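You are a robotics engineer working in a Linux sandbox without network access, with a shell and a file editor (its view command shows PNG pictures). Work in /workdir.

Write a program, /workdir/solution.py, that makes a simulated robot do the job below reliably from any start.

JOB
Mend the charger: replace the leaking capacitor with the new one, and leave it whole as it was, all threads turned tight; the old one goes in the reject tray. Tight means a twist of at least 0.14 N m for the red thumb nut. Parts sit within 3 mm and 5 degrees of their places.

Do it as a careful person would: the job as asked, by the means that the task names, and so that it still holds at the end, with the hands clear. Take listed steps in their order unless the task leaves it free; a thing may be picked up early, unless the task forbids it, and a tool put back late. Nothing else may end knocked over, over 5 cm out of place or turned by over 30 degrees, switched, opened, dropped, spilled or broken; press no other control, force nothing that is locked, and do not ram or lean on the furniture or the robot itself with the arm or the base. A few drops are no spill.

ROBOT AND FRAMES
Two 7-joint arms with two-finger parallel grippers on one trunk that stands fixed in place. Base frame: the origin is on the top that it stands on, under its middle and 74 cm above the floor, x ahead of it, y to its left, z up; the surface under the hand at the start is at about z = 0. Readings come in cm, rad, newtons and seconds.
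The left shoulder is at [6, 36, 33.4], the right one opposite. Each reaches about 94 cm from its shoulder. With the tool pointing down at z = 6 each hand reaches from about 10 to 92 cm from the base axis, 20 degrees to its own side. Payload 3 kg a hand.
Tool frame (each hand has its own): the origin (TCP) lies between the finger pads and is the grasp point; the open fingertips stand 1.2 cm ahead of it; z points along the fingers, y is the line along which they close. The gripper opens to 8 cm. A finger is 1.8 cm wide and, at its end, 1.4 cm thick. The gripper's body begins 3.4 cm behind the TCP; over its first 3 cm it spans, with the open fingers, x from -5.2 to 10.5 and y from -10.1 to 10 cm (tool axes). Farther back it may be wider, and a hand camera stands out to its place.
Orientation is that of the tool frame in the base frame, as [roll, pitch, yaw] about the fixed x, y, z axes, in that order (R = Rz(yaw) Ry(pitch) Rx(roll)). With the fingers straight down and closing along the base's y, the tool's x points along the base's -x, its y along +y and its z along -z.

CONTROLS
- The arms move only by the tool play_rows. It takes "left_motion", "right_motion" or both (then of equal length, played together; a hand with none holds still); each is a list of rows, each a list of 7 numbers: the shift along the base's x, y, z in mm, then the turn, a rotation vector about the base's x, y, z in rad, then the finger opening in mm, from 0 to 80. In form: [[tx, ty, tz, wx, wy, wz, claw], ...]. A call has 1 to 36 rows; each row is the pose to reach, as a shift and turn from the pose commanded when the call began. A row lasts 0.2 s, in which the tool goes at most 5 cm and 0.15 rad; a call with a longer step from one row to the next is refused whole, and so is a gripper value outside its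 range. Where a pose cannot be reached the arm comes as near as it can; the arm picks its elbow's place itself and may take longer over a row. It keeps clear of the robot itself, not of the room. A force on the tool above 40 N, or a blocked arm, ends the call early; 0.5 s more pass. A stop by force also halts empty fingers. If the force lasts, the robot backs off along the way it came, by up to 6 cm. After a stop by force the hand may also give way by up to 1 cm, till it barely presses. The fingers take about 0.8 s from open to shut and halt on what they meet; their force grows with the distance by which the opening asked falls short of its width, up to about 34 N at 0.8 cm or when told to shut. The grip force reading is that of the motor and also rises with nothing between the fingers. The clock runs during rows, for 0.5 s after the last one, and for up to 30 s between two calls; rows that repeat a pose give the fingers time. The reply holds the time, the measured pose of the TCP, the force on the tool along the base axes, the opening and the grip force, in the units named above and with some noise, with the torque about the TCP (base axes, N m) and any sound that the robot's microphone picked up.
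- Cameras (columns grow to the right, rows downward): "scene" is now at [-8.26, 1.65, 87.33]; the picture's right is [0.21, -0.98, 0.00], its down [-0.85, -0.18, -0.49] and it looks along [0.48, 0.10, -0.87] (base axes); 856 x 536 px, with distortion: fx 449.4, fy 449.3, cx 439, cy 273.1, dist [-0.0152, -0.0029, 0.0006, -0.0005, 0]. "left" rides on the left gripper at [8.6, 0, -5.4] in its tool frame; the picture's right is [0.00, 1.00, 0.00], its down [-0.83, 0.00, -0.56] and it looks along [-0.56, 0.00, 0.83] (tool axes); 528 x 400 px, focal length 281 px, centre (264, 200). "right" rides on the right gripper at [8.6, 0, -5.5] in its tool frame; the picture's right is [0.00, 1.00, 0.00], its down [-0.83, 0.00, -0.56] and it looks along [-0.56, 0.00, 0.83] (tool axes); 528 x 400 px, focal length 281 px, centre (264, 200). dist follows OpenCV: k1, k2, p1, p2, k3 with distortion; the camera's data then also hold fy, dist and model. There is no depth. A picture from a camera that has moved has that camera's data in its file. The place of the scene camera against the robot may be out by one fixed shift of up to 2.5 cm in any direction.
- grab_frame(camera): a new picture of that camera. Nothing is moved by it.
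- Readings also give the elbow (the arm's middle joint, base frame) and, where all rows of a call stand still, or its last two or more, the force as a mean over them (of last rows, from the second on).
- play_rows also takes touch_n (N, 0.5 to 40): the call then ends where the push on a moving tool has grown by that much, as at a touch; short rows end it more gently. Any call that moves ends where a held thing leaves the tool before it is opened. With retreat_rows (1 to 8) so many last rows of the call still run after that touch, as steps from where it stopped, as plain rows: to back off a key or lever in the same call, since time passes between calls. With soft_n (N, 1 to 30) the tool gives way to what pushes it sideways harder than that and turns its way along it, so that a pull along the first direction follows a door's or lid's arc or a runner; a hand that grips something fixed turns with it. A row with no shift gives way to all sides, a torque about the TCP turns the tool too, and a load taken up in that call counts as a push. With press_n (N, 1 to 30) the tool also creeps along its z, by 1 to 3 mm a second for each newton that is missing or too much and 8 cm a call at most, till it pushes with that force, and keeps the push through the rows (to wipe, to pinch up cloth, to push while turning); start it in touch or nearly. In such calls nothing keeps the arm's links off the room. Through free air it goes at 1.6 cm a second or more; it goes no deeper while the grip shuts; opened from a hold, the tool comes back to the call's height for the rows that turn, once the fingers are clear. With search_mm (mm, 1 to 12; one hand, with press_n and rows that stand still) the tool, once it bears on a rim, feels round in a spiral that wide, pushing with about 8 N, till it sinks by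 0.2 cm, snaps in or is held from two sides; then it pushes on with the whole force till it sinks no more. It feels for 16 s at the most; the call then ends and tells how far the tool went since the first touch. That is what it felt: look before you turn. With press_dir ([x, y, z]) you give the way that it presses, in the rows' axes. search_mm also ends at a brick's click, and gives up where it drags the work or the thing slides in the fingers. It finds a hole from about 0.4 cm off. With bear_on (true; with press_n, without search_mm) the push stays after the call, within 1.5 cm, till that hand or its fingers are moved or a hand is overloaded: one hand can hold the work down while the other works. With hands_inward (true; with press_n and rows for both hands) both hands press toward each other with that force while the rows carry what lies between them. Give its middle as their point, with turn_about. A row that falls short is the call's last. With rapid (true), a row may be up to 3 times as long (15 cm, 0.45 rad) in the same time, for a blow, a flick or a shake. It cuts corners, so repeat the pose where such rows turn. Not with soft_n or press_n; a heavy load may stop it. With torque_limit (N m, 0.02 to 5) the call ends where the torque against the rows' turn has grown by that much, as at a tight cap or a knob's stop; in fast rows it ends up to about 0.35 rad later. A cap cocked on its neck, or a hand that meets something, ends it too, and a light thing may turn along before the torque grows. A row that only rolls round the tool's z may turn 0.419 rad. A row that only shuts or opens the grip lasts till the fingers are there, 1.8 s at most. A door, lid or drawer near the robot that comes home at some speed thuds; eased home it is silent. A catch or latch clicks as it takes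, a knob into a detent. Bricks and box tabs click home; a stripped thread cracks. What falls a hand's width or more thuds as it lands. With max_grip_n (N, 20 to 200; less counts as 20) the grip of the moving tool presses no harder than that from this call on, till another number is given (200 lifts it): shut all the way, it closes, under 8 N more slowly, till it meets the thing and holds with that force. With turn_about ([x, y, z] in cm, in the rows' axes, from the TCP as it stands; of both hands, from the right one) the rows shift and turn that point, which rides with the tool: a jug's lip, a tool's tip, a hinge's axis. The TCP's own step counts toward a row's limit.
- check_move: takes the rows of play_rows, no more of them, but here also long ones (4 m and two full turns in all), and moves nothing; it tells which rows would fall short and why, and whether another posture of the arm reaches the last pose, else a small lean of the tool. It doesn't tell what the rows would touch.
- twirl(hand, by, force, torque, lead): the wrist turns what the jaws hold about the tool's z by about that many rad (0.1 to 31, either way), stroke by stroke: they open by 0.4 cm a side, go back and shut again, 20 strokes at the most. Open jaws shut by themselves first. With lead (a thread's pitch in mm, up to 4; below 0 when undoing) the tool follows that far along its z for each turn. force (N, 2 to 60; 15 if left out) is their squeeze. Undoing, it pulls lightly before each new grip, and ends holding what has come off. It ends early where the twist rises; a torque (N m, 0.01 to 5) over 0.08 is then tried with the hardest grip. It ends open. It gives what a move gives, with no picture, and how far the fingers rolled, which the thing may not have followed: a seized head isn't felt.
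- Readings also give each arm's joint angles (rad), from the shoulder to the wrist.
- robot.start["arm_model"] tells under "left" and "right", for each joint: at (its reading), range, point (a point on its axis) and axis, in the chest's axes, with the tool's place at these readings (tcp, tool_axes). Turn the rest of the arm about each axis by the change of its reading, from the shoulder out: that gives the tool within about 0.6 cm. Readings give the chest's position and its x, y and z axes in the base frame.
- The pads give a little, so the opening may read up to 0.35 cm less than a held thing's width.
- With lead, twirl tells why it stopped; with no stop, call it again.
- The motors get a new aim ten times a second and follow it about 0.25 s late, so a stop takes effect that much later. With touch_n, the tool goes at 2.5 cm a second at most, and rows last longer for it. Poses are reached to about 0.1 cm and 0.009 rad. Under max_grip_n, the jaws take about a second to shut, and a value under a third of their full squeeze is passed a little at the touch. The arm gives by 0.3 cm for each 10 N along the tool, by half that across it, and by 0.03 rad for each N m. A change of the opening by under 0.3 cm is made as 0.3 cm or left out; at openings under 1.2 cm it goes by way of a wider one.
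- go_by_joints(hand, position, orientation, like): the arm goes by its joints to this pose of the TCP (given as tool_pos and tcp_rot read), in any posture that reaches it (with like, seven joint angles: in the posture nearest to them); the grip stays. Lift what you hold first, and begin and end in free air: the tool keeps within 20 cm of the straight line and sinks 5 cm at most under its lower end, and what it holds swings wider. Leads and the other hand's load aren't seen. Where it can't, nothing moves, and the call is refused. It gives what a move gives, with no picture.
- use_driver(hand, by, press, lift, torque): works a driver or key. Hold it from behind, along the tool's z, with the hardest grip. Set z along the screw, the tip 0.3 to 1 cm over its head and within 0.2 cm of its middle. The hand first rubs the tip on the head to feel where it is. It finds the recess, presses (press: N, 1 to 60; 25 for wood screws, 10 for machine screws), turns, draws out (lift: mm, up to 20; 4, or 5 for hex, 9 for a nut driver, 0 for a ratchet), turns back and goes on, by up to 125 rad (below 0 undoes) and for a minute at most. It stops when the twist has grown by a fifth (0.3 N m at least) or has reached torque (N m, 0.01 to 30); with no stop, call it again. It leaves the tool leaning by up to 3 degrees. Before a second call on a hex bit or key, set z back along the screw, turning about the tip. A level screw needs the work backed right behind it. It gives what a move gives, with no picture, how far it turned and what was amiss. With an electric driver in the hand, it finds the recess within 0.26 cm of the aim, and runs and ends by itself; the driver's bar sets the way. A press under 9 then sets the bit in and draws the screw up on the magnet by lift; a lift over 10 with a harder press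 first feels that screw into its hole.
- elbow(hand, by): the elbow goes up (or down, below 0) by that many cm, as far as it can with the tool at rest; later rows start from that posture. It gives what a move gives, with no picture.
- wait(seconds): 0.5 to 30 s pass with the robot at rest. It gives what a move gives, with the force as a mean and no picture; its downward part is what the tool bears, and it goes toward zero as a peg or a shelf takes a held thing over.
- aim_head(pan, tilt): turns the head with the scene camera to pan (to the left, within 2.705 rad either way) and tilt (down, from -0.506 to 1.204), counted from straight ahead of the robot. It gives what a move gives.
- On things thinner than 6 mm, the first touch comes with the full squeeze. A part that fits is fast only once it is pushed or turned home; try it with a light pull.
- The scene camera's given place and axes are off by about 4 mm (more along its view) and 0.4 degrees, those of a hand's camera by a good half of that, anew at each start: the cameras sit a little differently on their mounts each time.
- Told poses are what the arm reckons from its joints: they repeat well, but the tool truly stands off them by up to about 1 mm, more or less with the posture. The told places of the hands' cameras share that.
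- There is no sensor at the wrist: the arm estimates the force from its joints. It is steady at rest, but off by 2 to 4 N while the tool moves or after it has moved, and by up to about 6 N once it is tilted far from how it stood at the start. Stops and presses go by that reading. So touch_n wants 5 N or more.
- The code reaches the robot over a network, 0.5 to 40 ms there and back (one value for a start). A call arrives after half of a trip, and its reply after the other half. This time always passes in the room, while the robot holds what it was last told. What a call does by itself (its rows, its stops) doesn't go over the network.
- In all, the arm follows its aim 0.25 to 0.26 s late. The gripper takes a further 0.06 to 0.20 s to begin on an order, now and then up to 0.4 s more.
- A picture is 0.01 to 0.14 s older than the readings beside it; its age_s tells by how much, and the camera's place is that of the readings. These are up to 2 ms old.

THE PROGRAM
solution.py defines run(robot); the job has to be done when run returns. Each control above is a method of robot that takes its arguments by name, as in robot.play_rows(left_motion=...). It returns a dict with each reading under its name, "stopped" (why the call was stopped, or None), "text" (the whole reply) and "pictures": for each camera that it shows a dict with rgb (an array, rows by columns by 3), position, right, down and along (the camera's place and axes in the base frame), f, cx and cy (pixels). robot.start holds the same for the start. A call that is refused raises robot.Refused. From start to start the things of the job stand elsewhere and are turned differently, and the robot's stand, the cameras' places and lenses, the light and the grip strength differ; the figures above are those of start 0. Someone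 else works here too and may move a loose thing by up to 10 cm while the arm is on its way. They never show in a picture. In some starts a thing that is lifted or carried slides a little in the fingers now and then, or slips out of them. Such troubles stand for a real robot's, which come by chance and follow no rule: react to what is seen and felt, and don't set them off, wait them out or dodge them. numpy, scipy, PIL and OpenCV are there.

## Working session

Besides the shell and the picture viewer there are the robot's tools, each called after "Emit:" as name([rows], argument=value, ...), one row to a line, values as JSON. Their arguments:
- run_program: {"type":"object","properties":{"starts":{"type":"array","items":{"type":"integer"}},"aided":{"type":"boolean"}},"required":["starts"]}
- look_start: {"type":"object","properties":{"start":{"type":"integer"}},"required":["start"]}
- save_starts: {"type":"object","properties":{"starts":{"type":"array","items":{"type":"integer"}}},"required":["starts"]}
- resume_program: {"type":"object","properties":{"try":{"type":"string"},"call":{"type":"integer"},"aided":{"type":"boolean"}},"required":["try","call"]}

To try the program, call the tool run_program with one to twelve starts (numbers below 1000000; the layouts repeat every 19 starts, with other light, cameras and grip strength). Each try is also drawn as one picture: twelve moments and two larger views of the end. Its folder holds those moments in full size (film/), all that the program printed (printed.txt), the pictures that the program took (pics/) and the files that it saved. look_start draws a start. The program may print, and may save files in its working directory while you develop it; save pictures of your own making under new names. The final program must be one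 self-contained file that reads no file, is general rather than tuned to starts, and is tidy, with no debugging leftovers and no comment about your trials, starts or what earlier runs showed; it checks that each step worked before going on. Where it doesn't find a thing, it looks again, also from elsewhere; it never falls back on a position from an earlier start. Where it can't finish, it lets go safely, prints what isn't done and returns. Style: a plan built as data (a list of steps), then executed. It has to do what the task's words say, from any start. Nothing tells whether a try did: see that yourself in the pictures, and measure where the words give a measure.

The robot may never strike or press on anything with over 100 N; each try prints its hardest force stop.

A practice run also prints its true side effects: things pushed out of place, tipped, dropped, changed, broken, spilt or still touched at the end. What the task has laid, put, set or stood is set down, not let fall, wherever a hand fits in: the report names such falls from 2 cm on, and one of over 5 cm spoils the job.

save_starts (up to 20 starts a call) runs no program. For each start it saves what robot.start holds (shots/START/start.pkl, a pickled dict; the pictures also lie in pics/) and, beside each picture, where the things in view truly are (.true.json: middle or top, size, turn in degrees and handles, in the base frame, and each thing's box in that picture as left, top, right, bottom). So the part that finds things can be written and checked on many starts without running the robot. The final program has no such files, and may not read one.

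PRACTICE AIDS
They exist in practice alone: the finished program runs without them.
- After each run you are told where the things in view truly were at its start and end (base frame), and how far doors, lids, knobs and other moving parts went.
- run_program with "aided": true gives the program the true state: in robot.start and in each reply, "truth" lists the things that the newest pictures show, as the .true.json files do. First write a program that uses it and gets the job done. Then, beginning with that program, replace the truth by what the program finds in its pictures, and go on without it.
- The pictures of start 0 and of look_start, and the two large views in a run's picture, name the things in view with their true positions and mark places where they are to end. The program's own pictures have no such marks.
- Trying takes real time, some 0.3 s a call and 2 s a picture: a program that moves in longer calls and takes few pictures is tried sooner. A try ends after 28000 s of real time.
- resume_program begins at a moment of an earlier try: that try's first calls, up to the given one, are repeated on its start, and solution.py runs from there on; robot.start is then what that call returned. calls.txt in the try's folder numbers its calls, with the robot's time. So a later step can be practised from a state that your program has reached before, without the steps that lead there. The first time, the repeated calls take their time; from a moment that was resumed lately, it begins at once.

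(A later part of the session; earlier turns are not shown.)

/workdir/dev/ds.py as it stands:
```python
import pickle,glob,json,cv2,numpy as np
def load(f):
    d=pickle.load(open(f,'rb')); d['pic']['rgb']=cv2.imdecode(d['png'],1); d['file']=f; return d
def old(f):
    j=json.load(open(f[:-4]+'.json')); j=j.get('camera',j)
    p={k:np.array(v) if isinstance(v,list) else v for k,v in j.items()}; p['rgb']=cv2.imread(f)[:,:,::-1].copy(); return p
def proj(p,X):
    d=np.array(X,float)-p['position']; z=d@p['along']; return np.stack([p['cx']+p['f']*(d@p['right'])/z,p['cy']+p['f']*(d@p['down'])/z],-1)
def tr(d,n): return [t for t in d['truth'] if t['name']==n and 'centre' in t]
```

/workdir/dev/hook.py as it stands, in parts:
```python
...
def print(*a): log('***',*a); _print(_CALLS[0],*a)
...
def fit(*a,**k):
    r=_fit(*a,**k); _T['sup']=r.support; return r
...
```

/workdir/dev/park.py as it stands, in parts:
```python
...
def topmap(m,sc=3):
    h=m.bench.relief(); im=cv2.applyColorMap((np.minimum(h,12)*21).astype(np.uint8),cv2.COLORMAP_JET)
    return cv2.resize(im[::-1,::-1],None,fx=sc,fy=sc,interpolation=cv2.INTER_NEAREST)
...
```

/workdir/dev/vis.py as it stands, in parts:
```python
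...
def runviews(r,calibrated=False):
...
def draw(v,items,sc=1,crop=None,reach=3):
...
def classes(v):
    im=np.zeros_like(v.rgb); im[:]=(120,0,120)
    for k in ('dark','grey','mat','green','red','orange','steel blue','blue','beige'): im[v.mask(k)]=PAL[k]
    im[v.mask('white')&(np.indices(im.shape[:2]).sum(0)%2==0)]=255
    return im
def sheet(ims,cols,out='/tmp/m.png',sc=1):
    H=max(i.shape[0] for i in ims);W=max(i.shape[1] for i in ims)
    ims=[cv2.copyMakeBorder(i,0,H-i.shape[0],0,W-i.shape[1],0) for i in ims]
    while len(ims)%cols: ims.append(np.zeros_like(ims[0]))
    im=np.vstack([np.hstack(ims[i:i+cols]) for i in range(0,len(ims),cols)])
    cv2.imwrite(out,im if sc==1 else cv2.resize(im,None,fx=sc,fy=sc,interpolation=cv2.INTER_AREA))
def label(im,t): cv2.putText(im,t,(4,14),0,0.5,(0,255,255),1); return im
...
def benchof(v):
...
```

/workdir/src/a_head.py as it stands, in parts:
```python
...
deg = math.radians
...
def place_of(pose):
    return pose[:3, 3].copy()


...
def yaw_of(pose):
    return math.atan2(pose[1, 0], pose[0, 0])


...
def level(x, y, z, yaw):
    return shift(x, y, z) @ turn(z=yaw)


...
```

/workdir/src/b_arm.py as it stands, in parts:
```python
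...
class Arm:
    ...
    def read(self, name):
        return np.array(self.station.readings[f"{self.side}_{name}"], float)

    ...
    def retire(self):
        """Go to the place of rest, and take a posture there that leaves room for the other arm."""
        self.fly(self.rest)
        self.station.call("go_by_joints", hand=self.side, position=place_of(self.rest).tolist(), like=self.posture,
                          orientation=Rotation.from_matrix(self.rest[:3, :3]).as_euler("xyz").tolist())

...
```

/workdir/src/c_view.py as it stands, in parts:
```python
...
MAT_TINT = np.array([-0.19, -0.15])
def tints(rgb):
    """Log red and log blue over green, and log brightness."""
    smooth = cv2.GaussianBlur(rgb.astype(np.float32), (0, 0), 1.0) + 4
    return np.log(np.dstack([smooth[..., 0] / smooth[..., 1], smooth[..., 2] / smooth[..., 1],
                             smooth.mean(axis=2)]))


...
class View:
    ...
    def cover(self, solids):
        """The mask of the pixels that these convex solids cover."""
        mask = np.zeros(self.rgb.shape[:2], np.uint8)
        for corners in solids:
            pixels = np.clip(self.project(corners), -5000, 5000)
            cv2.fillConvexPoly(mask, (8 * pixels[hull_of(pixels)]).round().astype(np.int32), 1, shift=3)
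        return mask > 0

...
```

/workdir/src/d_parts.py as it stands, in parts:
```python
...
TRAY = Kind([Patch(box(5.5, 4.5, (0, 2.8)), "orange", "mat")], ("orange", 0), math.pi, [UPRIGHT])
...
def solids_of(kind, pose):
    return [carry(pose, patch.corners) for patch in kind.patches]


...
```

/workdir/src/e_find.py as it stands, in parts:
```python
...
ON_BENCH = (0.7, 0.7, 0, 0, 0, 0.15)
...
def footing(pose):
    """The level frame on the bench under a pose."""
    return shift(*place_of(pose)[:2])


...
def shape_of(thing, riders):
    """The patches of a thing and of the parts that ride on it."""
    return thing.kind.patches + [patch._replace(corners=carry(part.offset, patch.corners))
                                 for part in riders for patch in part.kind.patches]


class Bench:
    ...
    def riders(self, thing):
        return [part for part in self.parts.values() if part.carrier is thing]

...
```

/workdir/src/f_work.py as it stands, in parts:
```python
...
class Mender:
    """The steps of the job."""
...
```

```bash
cd /workdir && sed -n 1,22p runs/020_start9/log.txt | cut -c1-230; echo; grep -v "find charger" runs/020_start16/log.txt | tail -12 | cut -c1-330; sed -n '36,43p' runs/020_start9/calls.txt | cut -c1-160
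```

```text
[0 0] STEP 0 look over the bench j [0.7 0.1 0.1 0.7]
[10 16] STEP 1 measure the camera's mount j [ 0.8 -0.7  0.2 -2.2]
[12 21]    find charger [36.01 24.92  5.6 ] yaw89.8 tilt0.0 err[ 0.01 -0.08  0.  ] true -90.0/0
[24 39] STEP 2 choose where to put the parts down j [ 0.8  0.5  0.4 -0.3]
[24 39] STEP 3 undo the first thumb nut j [ 0.8  0.5  0.4 -0.3]
[26 42]    find charger [36.06 24.98  5.6 ] yaw89.8 tilt0.0 err[ 0.06 -0.02 -0.  ] true -90.0/0
[31 50]    take hold[-0.01 -0.05  1.43] rot[0.  0.4 0. ] gap2.09
[32 113]    twirl z11.89 F [-2.4, 0.9, -0.5] gap 3.43 fingers rolled: -16.057 | strokes: 6 T[-0.07, -0.26, 0.0]
[36 184]    twirl z12.04 F [0.0, 1.0, 0.2] gap 3.43 fingers rolled: -16.057 | strokes: 6 T[-0.08, -0.04, 0.01]
[40 239]    twirl z12.75 F [2.0, 1.8, -0.3] gap 2.14 fingers rolled: -12.915 | strokes: 5 | stopped: it has come off its thread and is still held T[-0.19, 0.15, -0.08]
[42 246]    play_rows z18.14 F [0.6, 1.8, -1.7] gap 1.13 stopped in row 3 (right hand): the held thing left the tool 
[42 246] *** While trying to undo the first thumb nut: the first nut slipped out of the fingers.
[43 248] STEP 4 undo the second thumb nut j [ 0.7  0.4  0.5 -0.3]
[45 248]    find charger [36.07 24.98  5.6 ] yaw89.6 tilt0.0 err[ 0.07 -0.02 -0.  ] true -90.0/0
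[50 256]    take hold[ 0.01 -0.11  1.48] rot[-0.1  0.3 -0.2] gap2.09
[51 319]    twirl z11.96 F [-1.2, 0.9, -0.7] gap 3.43 fingers rolled: -15.882 | strokes: 6 T[-0.06, -0.26, -0.1]
[55 388]    twirl z12.15 F [-0.2, -1.0, -0.7] gap 3.33 fingers rolled: -15.882 | strokes: 6 T[0.11, -0.19, -0.01]
[59 443]    twirl z12.84 F [0.4, 1.4, -0.8] gap 2.14 fingers rolled: -12.741 | strokes: 5 | stopped: it has come off its thread and is still held T[-0.17, -0.12, -0.09]
[64 452]    gauge hold[-0.08 -0.1   1.64] rot[-0.1 -0.5 -0. ] s0.91 [26.96 -5.93 17.03] yaw89.9 tilt0.6 err[ 0.06  0.17 -0.07] true 92.0/0
[67 458]    play_rows z1.62 F [2.1, 0.4, 0.0] gap 2.09 stopped in row 7 (right hand): TOUCH 
[69 460] STEP 5 lift off the guard j [ 0.7  0.2  0.2 -0.4]
[72 465]    find charger [36.08 25.02  5.6 ] yaw89.5 tilt0.0 err[ 0.08  0.02 -0.  ] true -90.0/0

[125 428]    gauge hold[-0.13 -0.15  1.52] rot[ 0. -1.  0.] s0.93 [33.03 -9.91 17.17] yaw89.9 tilt1.3 err[ 0.13  0.09 -0.13] true -173.0/1
[128 434]    play_rows z1.46 F [1.6, 0.2, -0.3] gap 2.09 stopped in row 7 (right hand): TOUCH 
[130 436] STEP 4 undo the second thumb nut j [-1.4 -0.4  2.4 -1.5]
[135 445]    play_rows z18.04 F [1.5, 0.1, 0.8] gap 3.37 right hand out of reach, approached as far as the arm can: row 4 (row 4: the arm would meet the other arm; short by 2.9 cm and 0.0 rad) 
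[135 445] *** While trying to undo the second thumb nut: the right hand cannot reach [23. 26. 14.].
[139 449]    play_rows z18.04 F [0.0, -0.2, 1.0] gap 3.37 right hand out of reach, approached as far as the arm can: row 4 (row 4: the arm would meet the other arm; short by 2.9 cm and 0.0 rad) 
[139 449] *** While trying to undo the second thumb nut: the right hand cannot reach [23. 26. 14.].
[143 453]    play_rows z18.05 F [0.5, -0.3, 1.4] gap 3.37 right hand out of reach, approached as far as the arm can: row 4 (row 4: the arm would meet the other arm; short by 2.8 cm and 0.0 rad) 
[143 453] *** While trying to undo the second thumb nut: the right hand cannot reach [23. 26. 14.].
[147 458]    play_rows z18.01 F [1.3, -0.1, 1.6] gap 3.37 right hand out of reach, approached as far as the arm can: row 4 (row 4: the arm would meet the other arm; short by 2.9 cm and 0.0 rad) 
[147 458] *** While trying to undo the second thumb nut: the right hand cannot reach [23. 26. 14.].
[147 458] *** Not done: undo the second thumb nut; lift off the guard; lift off the first sleeve; lift off the second sleeve; lift off the board; put the leaking capacitor in the reject tray; plug in the new capacitor; put the board back; put the second sleeve back; put the first sleeve back; put the guard back; turn the second 
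36 183.6 s twirl
37 189.3 s play_rows
38 190.2 s play_rows
39 191.2 s play_rows
40 239.2 s twirl
41 245.1 s play_rows
42 245.9 s play_rows
43 247.5 s play_rows
```

View /workdir/runs/020_start9/film.png

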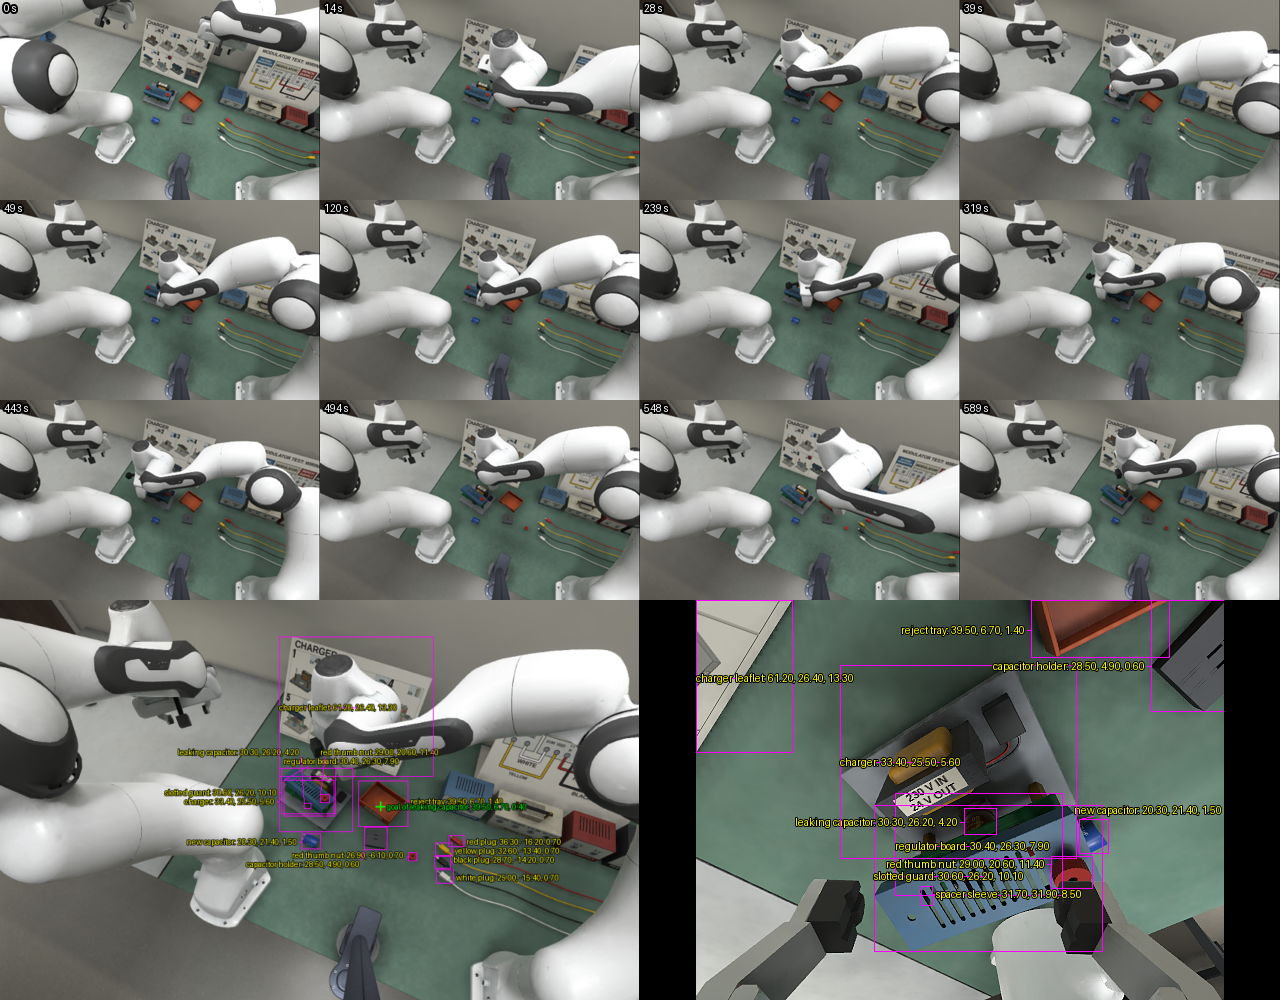

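```bash
cd /workdir
cat > /tmp/t4.py <<'EOF'
__name__='x'
exec(open('/workdir/dev/park.py').read())
def state(r,i):
    s=pickle.load(open('%s/s%02d.pkl'%(r,i),'rb'))['state']; m=Mender(Rb); b=m.bench
    by={'charger':b.charger,'reject tray':b.tray,**b.parts,None:None}
    for k,(c,o) in s['things'].items(): by[k].carrier,by[k].offset,by[k].parking=by.get(c),o,s['parking'][k]
    b.heights=s['heights'].astype(np.float32); return m
ims=[]
for r,i in (('runs/020_start3',5),('runs/020_start13',8),('runs/020_start0',5),('runs/020_start2',5)):
    m=state(r,i); print(r,[(n[:8],None if p.parking is None else (*place_of(p.parking)[:2].round().tolist(),round(math.degrees(yaw_of(p.parking))))) for n,p in m.bench.parts.items()])
    ims.append(label(topmap(m,sc=2),r))
vs=runviews('runs/020_start16')
for v in vs[4:6]:
    b=benchof(v); p=shape_of(b.charger,b.riders(b.charger))
    for pose in (b.charger.pose,level(22.8,20,0,deg(90))):
        if pose is None: continue
        f=fit(p,pose,[v],ON_BENCH,footing(pose)); print(v.d['tag'],place_of(pose),yaw_of(pose),f.support,place_of(f.pose))
    ims.append(draw(v,[(p,f.pose)])); ims.append(classes(v))
v=runviews('runs/020_start0',True)[-1]; b=benchof(v); ims+=[draw(v,[(b.held[0].kind.patches,b.held[0].pose)]),classes(v)]
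sheet(ims,4,sc=0.8)
EOF
python3 /tmp/t4.py
```

```text
runs/020_start3 [('old capa', None), ('new capa', (21.0, -9.0, 0)), ('board', (31.0, 33.0, 90)), ('first sl', (16.0, -9.0, 90)), ('second s', (23.0, -2.0, 90)), ('guard', (24.0, 35.0, 90)), ('first nu', (26.0, -14.0, 90)), ('second n', (18.0, -5.0, 90))]
runs/020_start13 [('old capa', None), ('new capa', (25.0, -3.0, 0)), ('board', (12.0, 4.0, 90)), ('first sl', (30.0, -7.0, 120)), ('second s', (17.0, -8.0, 90)), ('guard', (20.0, 3.0, 90)), ('first nu', (35.0, -3.0, 90)), ('second n', (22.0, -8.0, 90))]
runs/020_start0 [('old capa', None), ('new capa', (31.0, -11.0, 0)), ('board', (31.0, 35.0, 90)), ('first sl', (39.0, -11.0, 90)), ('second s', (26.0, -11.0, 90)), ('guard', (24.0, 31.0, 90)), ('first nu', (28.0, -7.0, 90)), ('second n', (28.0, -15.0, 90))]
runs/020_start2 [('old capa', None), ('new capa', (31.0, -9.0, 0)), ('board', (31.0, 35.0, 90)), ('first sl', (33.0, -2.0, 90)), ('second s', (32.0, -17.0, 90)), ('guard', (24.0, 27.0, 90)), ('first nu', (36.0, -14.0, 90)), ('second n', (28.0, -14.0, 90))]
look_from/close_view/find/g [22.94 20.3   0.  ] 1.5601799780287997 0.45546218487394957 [22.95 19.95  0.  ]
look_from/close_view/find/g [22.8 20.   0. ] 1.5707963267948963 0.4588235294117647 [22.95 19.95  0.  ]
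look_from/search/find/g [22.8 20.   0. ] 1.5707963267948963 0.9136212624584718 [22.91 20.27  0.  ]
```

View /tmp/m.png

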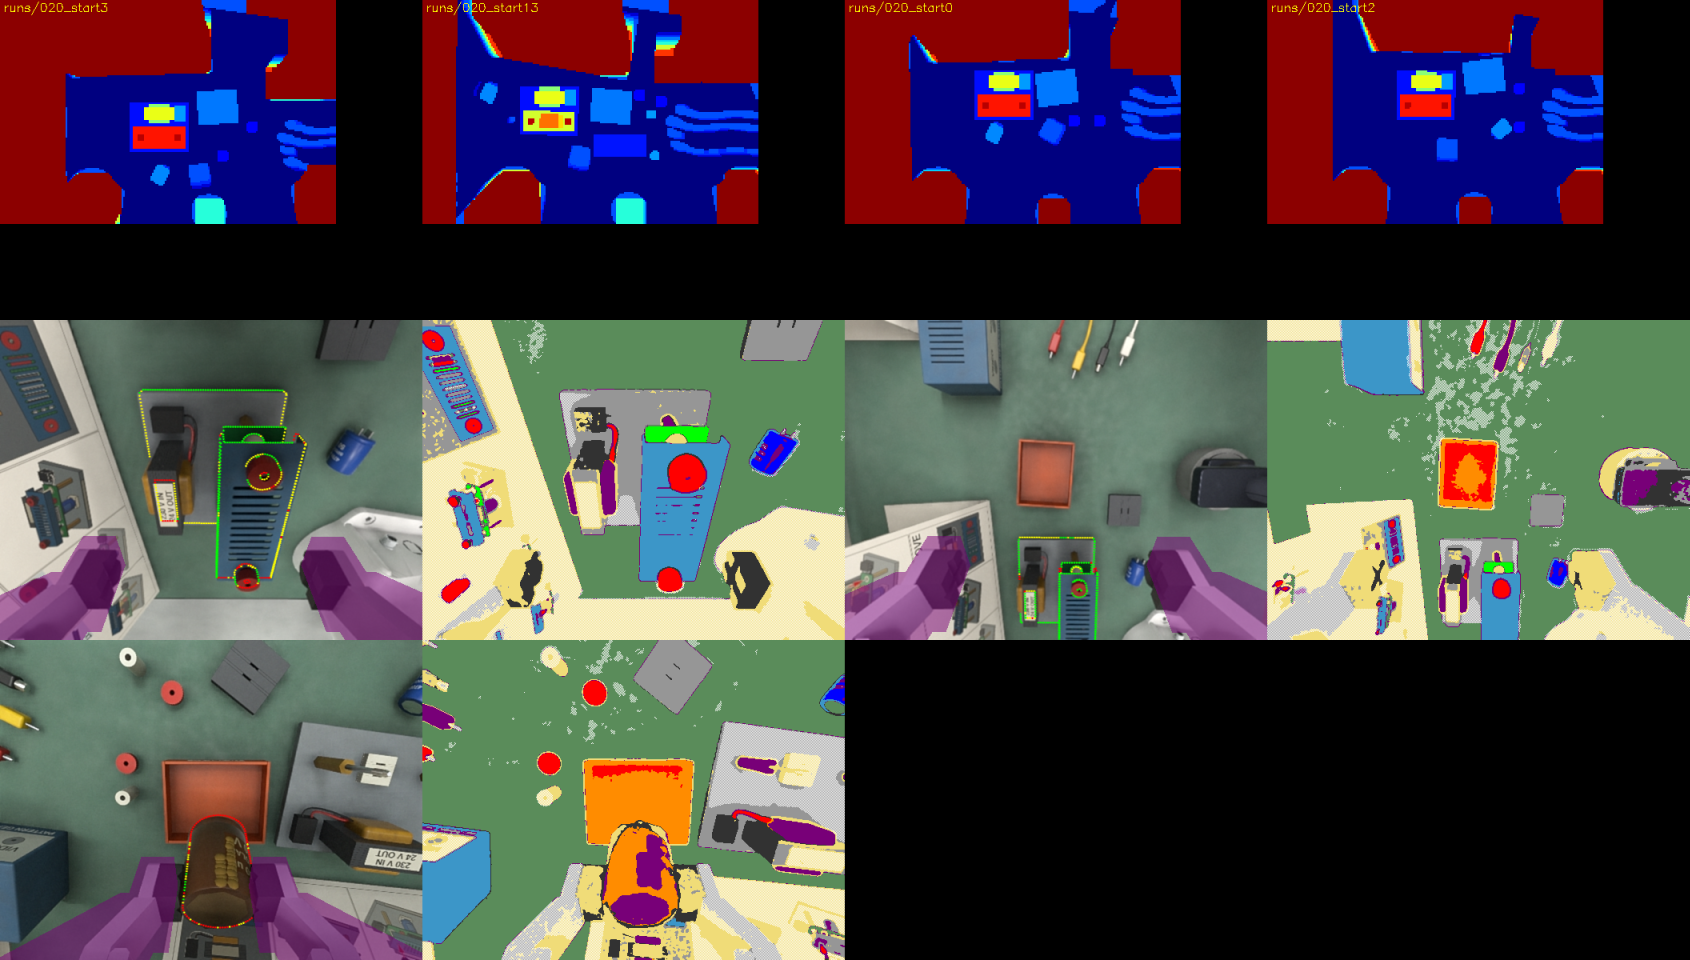

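```bash
cd /workdir && for s in 0 2 3 13 9 16; do echo $s $(grep STEP runs/020_start$s/log.txt | sed 's/.* j //' | tr -s ' '); done; cat > /tmp/t5.py <<'EOF'
exec(open('/workdir/dev/vis.py').read())
def hsl(v,m):
    t=tints(v.rgb)-v.arm.white; r,b=t[...,0]+MAT_TINT[0],t[...,1]+MAT_TINT[1]
    return np.array([np.percentile(a[m],[3,50,97]) for a in (np.degrees(np.arctan2(b,r)),np.hypot(r,b),t[...,2])]).round(2).tolist()
for r in sorted(glob.glob('runs/020*'))+glob.glob('runs/018*'):
    vs=runviews(r); v=vs[0]; t=tr(v.d,'reject tray')[0]
    m=cv2.erode(v.cover(solids_of(TRAY,level(*t['centre'][:2],0,deg(t['yaw'])))).view(np.uint8),np.ones((11,11),np.uint8))>0
    print(r[-10:],'tray',hsl(v,m&~v.hidden))
for r in ('runs/020_start0','runs/020_start2','runs/019_start2'):
    v=runviews(r,True)[-1]; b=benchof(v); m=cv2.erode(v.cover(b.held[0].solids).view(np.uint8),np.ones((9,9),np.uint8))>0
    print('old',hsl(v,m&~v.hidden))
EOF
python3 /tmp/t5.py
```

```text
0 [ 0.5 -0.1 0.1 0.6] [ 0.7 -0.7 0.2 -2.2] [ 0.6 0.3 0.5 -0.4] [ 0.6 0.3 0.5 -0.4] [ 0.4 0.3 0.4 -0.2] [ 0.5 0.2 0.1 -0.5] [0.9 0.6 0.5 0.2] [ 0.2 0.3 0.3 -0.6] [ 0.3 0.1 0.4 -0.3] [ 0.9 1.1 0.5 -0.1]
2 [0.2 0.1 0.1 0.3] [ 0.6 -0.7 0.3 -2.3] [ 0.5 0.3 0.6 -0.3] [ 0.5 0.3 0.6 -0.3] [ 0.2 0.3 0.3 -0.7] [ 0.3 0.2 0.3 -0.1] [0.8 0.8 0.6 0.1] [ 0.2 0.4 0.6 -0.2] [-0.1 0.2 0.6 -0.5] [ 0.8 1.2 0.6 -0. ]
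3 [0.5 0.3 0.1 0.6] [ 0.7 -0.7 0.2 -2.3] [ 0.5 0.2 0.7 -0.2] [ 0.5 0.2 0.7 -0.2] [ 0.2 0.2 0.4 -0. ] [0.8 0.2 0.3 0. ]
13 [0.7 0.1 0.1 0.8] [ 0.8 -0.7 0.2 -2.2] [ 0.8 0.4 0.4 -0.2] [ 0.8 0.4 0.4 -0.2] [ 0.5 0.4 0.3 -0.5] [0.6 0.2 0.1 0.8] [ 0.9 0.3 0.3 -0.1] [ 0.5 0.2 0.3 -1. ] [ 0.6 0.1 0.4 -0. ]
9 [0.7 0.1 0.1 0.7] [ 0.8 -0.7 0.2 -2.2] [ 0.8 0.5 0.4 -0.3] [ 0.8 0.5 0.4 -0.3] [ 0.7 0.4 0.5 -0.3] [ 0.7 0.2 0.2 -0.4] [ 0.8 0.6 0.4 -0.2]
16 [0.6 0.2 0.1 0.7] [ 0.7 -0.7 0.2 -2.2] [-1.2 -0.3 2.4 -0.5] [-1.2 -0.3 2.4 -0.5] [-1.4 -0.4 2.4 -1.5]
020_start0 tray [[-39.2, -27.67, -23.94], [0.66, 0.75, 1.43], [-0.84, -0.0, 0.19]]
20_start13 tray [[-37.92, -25.98, -22.55], [0.63, 0.73, 1.38], [-1.09, -0.2, -0.08]]
20_start16 tray [[-27.15, -23.42, -19.82], [0.56, 0.67, 0.78], [-0.44, 0.03, 0.12]]
020_start2 tray [[-39.34, -28.96, -25.14], [0.67, 0.77, 1.43], [-0.82, 0.02, 0.16]]
020_start3 tray [[-38.26, -26.92, -23.04], [0.63, 0.73, 1.33], [-0.8, -0.1, 0.06]]
020_start9 tray [[-41.54, -28.55, -24.28], [0.68, 0.79, 1.43], [-0.91, -0.12, 0.02]]
018_start7 tray [[-40.35, -29.14, -26.02], [0.69, 0.78, 1.43], [-0.73, 0.02, 0.22]]
018_start3 tray [[-37.92, -26.76, -23.21], [0.63, 0.73, 1.31], [-0.78, -0.1, 0.07]]
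18_start16 tray [[-27.1, -23.48, -20.05], [0.56, 0.67, 0.81], [-0.44, 0.02, 0.13]]
18_start10 tray [[-31.48, -24.29, -21.43], [0.59, 0.69, 1.1], [-0.71, 0.03, 0.17]]
18_start13 tray [[-37.36, -25.88, -22.44], [0.63, 0.73, 1.36], [-1.04, -0.21, -0.1]]
018_start6 tray [[-27.98, -25.02, -21.4], [0.58, 0.68, 0.75], [-0.37, -0.1, 0.01]]
18_start17 tray [[-31.5, -25.41, -21.24], [0.64, 0.73, 1.19], [-0.65, 0.15, 0.28]]
old [[-71.22, -54.7, -41.5], [0.35, 0.53, 0.86], [-1.12, -0.75, -0.28]]
old [[-71.31, -53.64, -41.05], [0.35, 0.54, 0.86], [-1.11, -0.73, -0.22]]
old [[-72.04, -55.11, -39.37], [0.35, 0.56, 0.91], [-1.53, -1.03, -0.45]]
```

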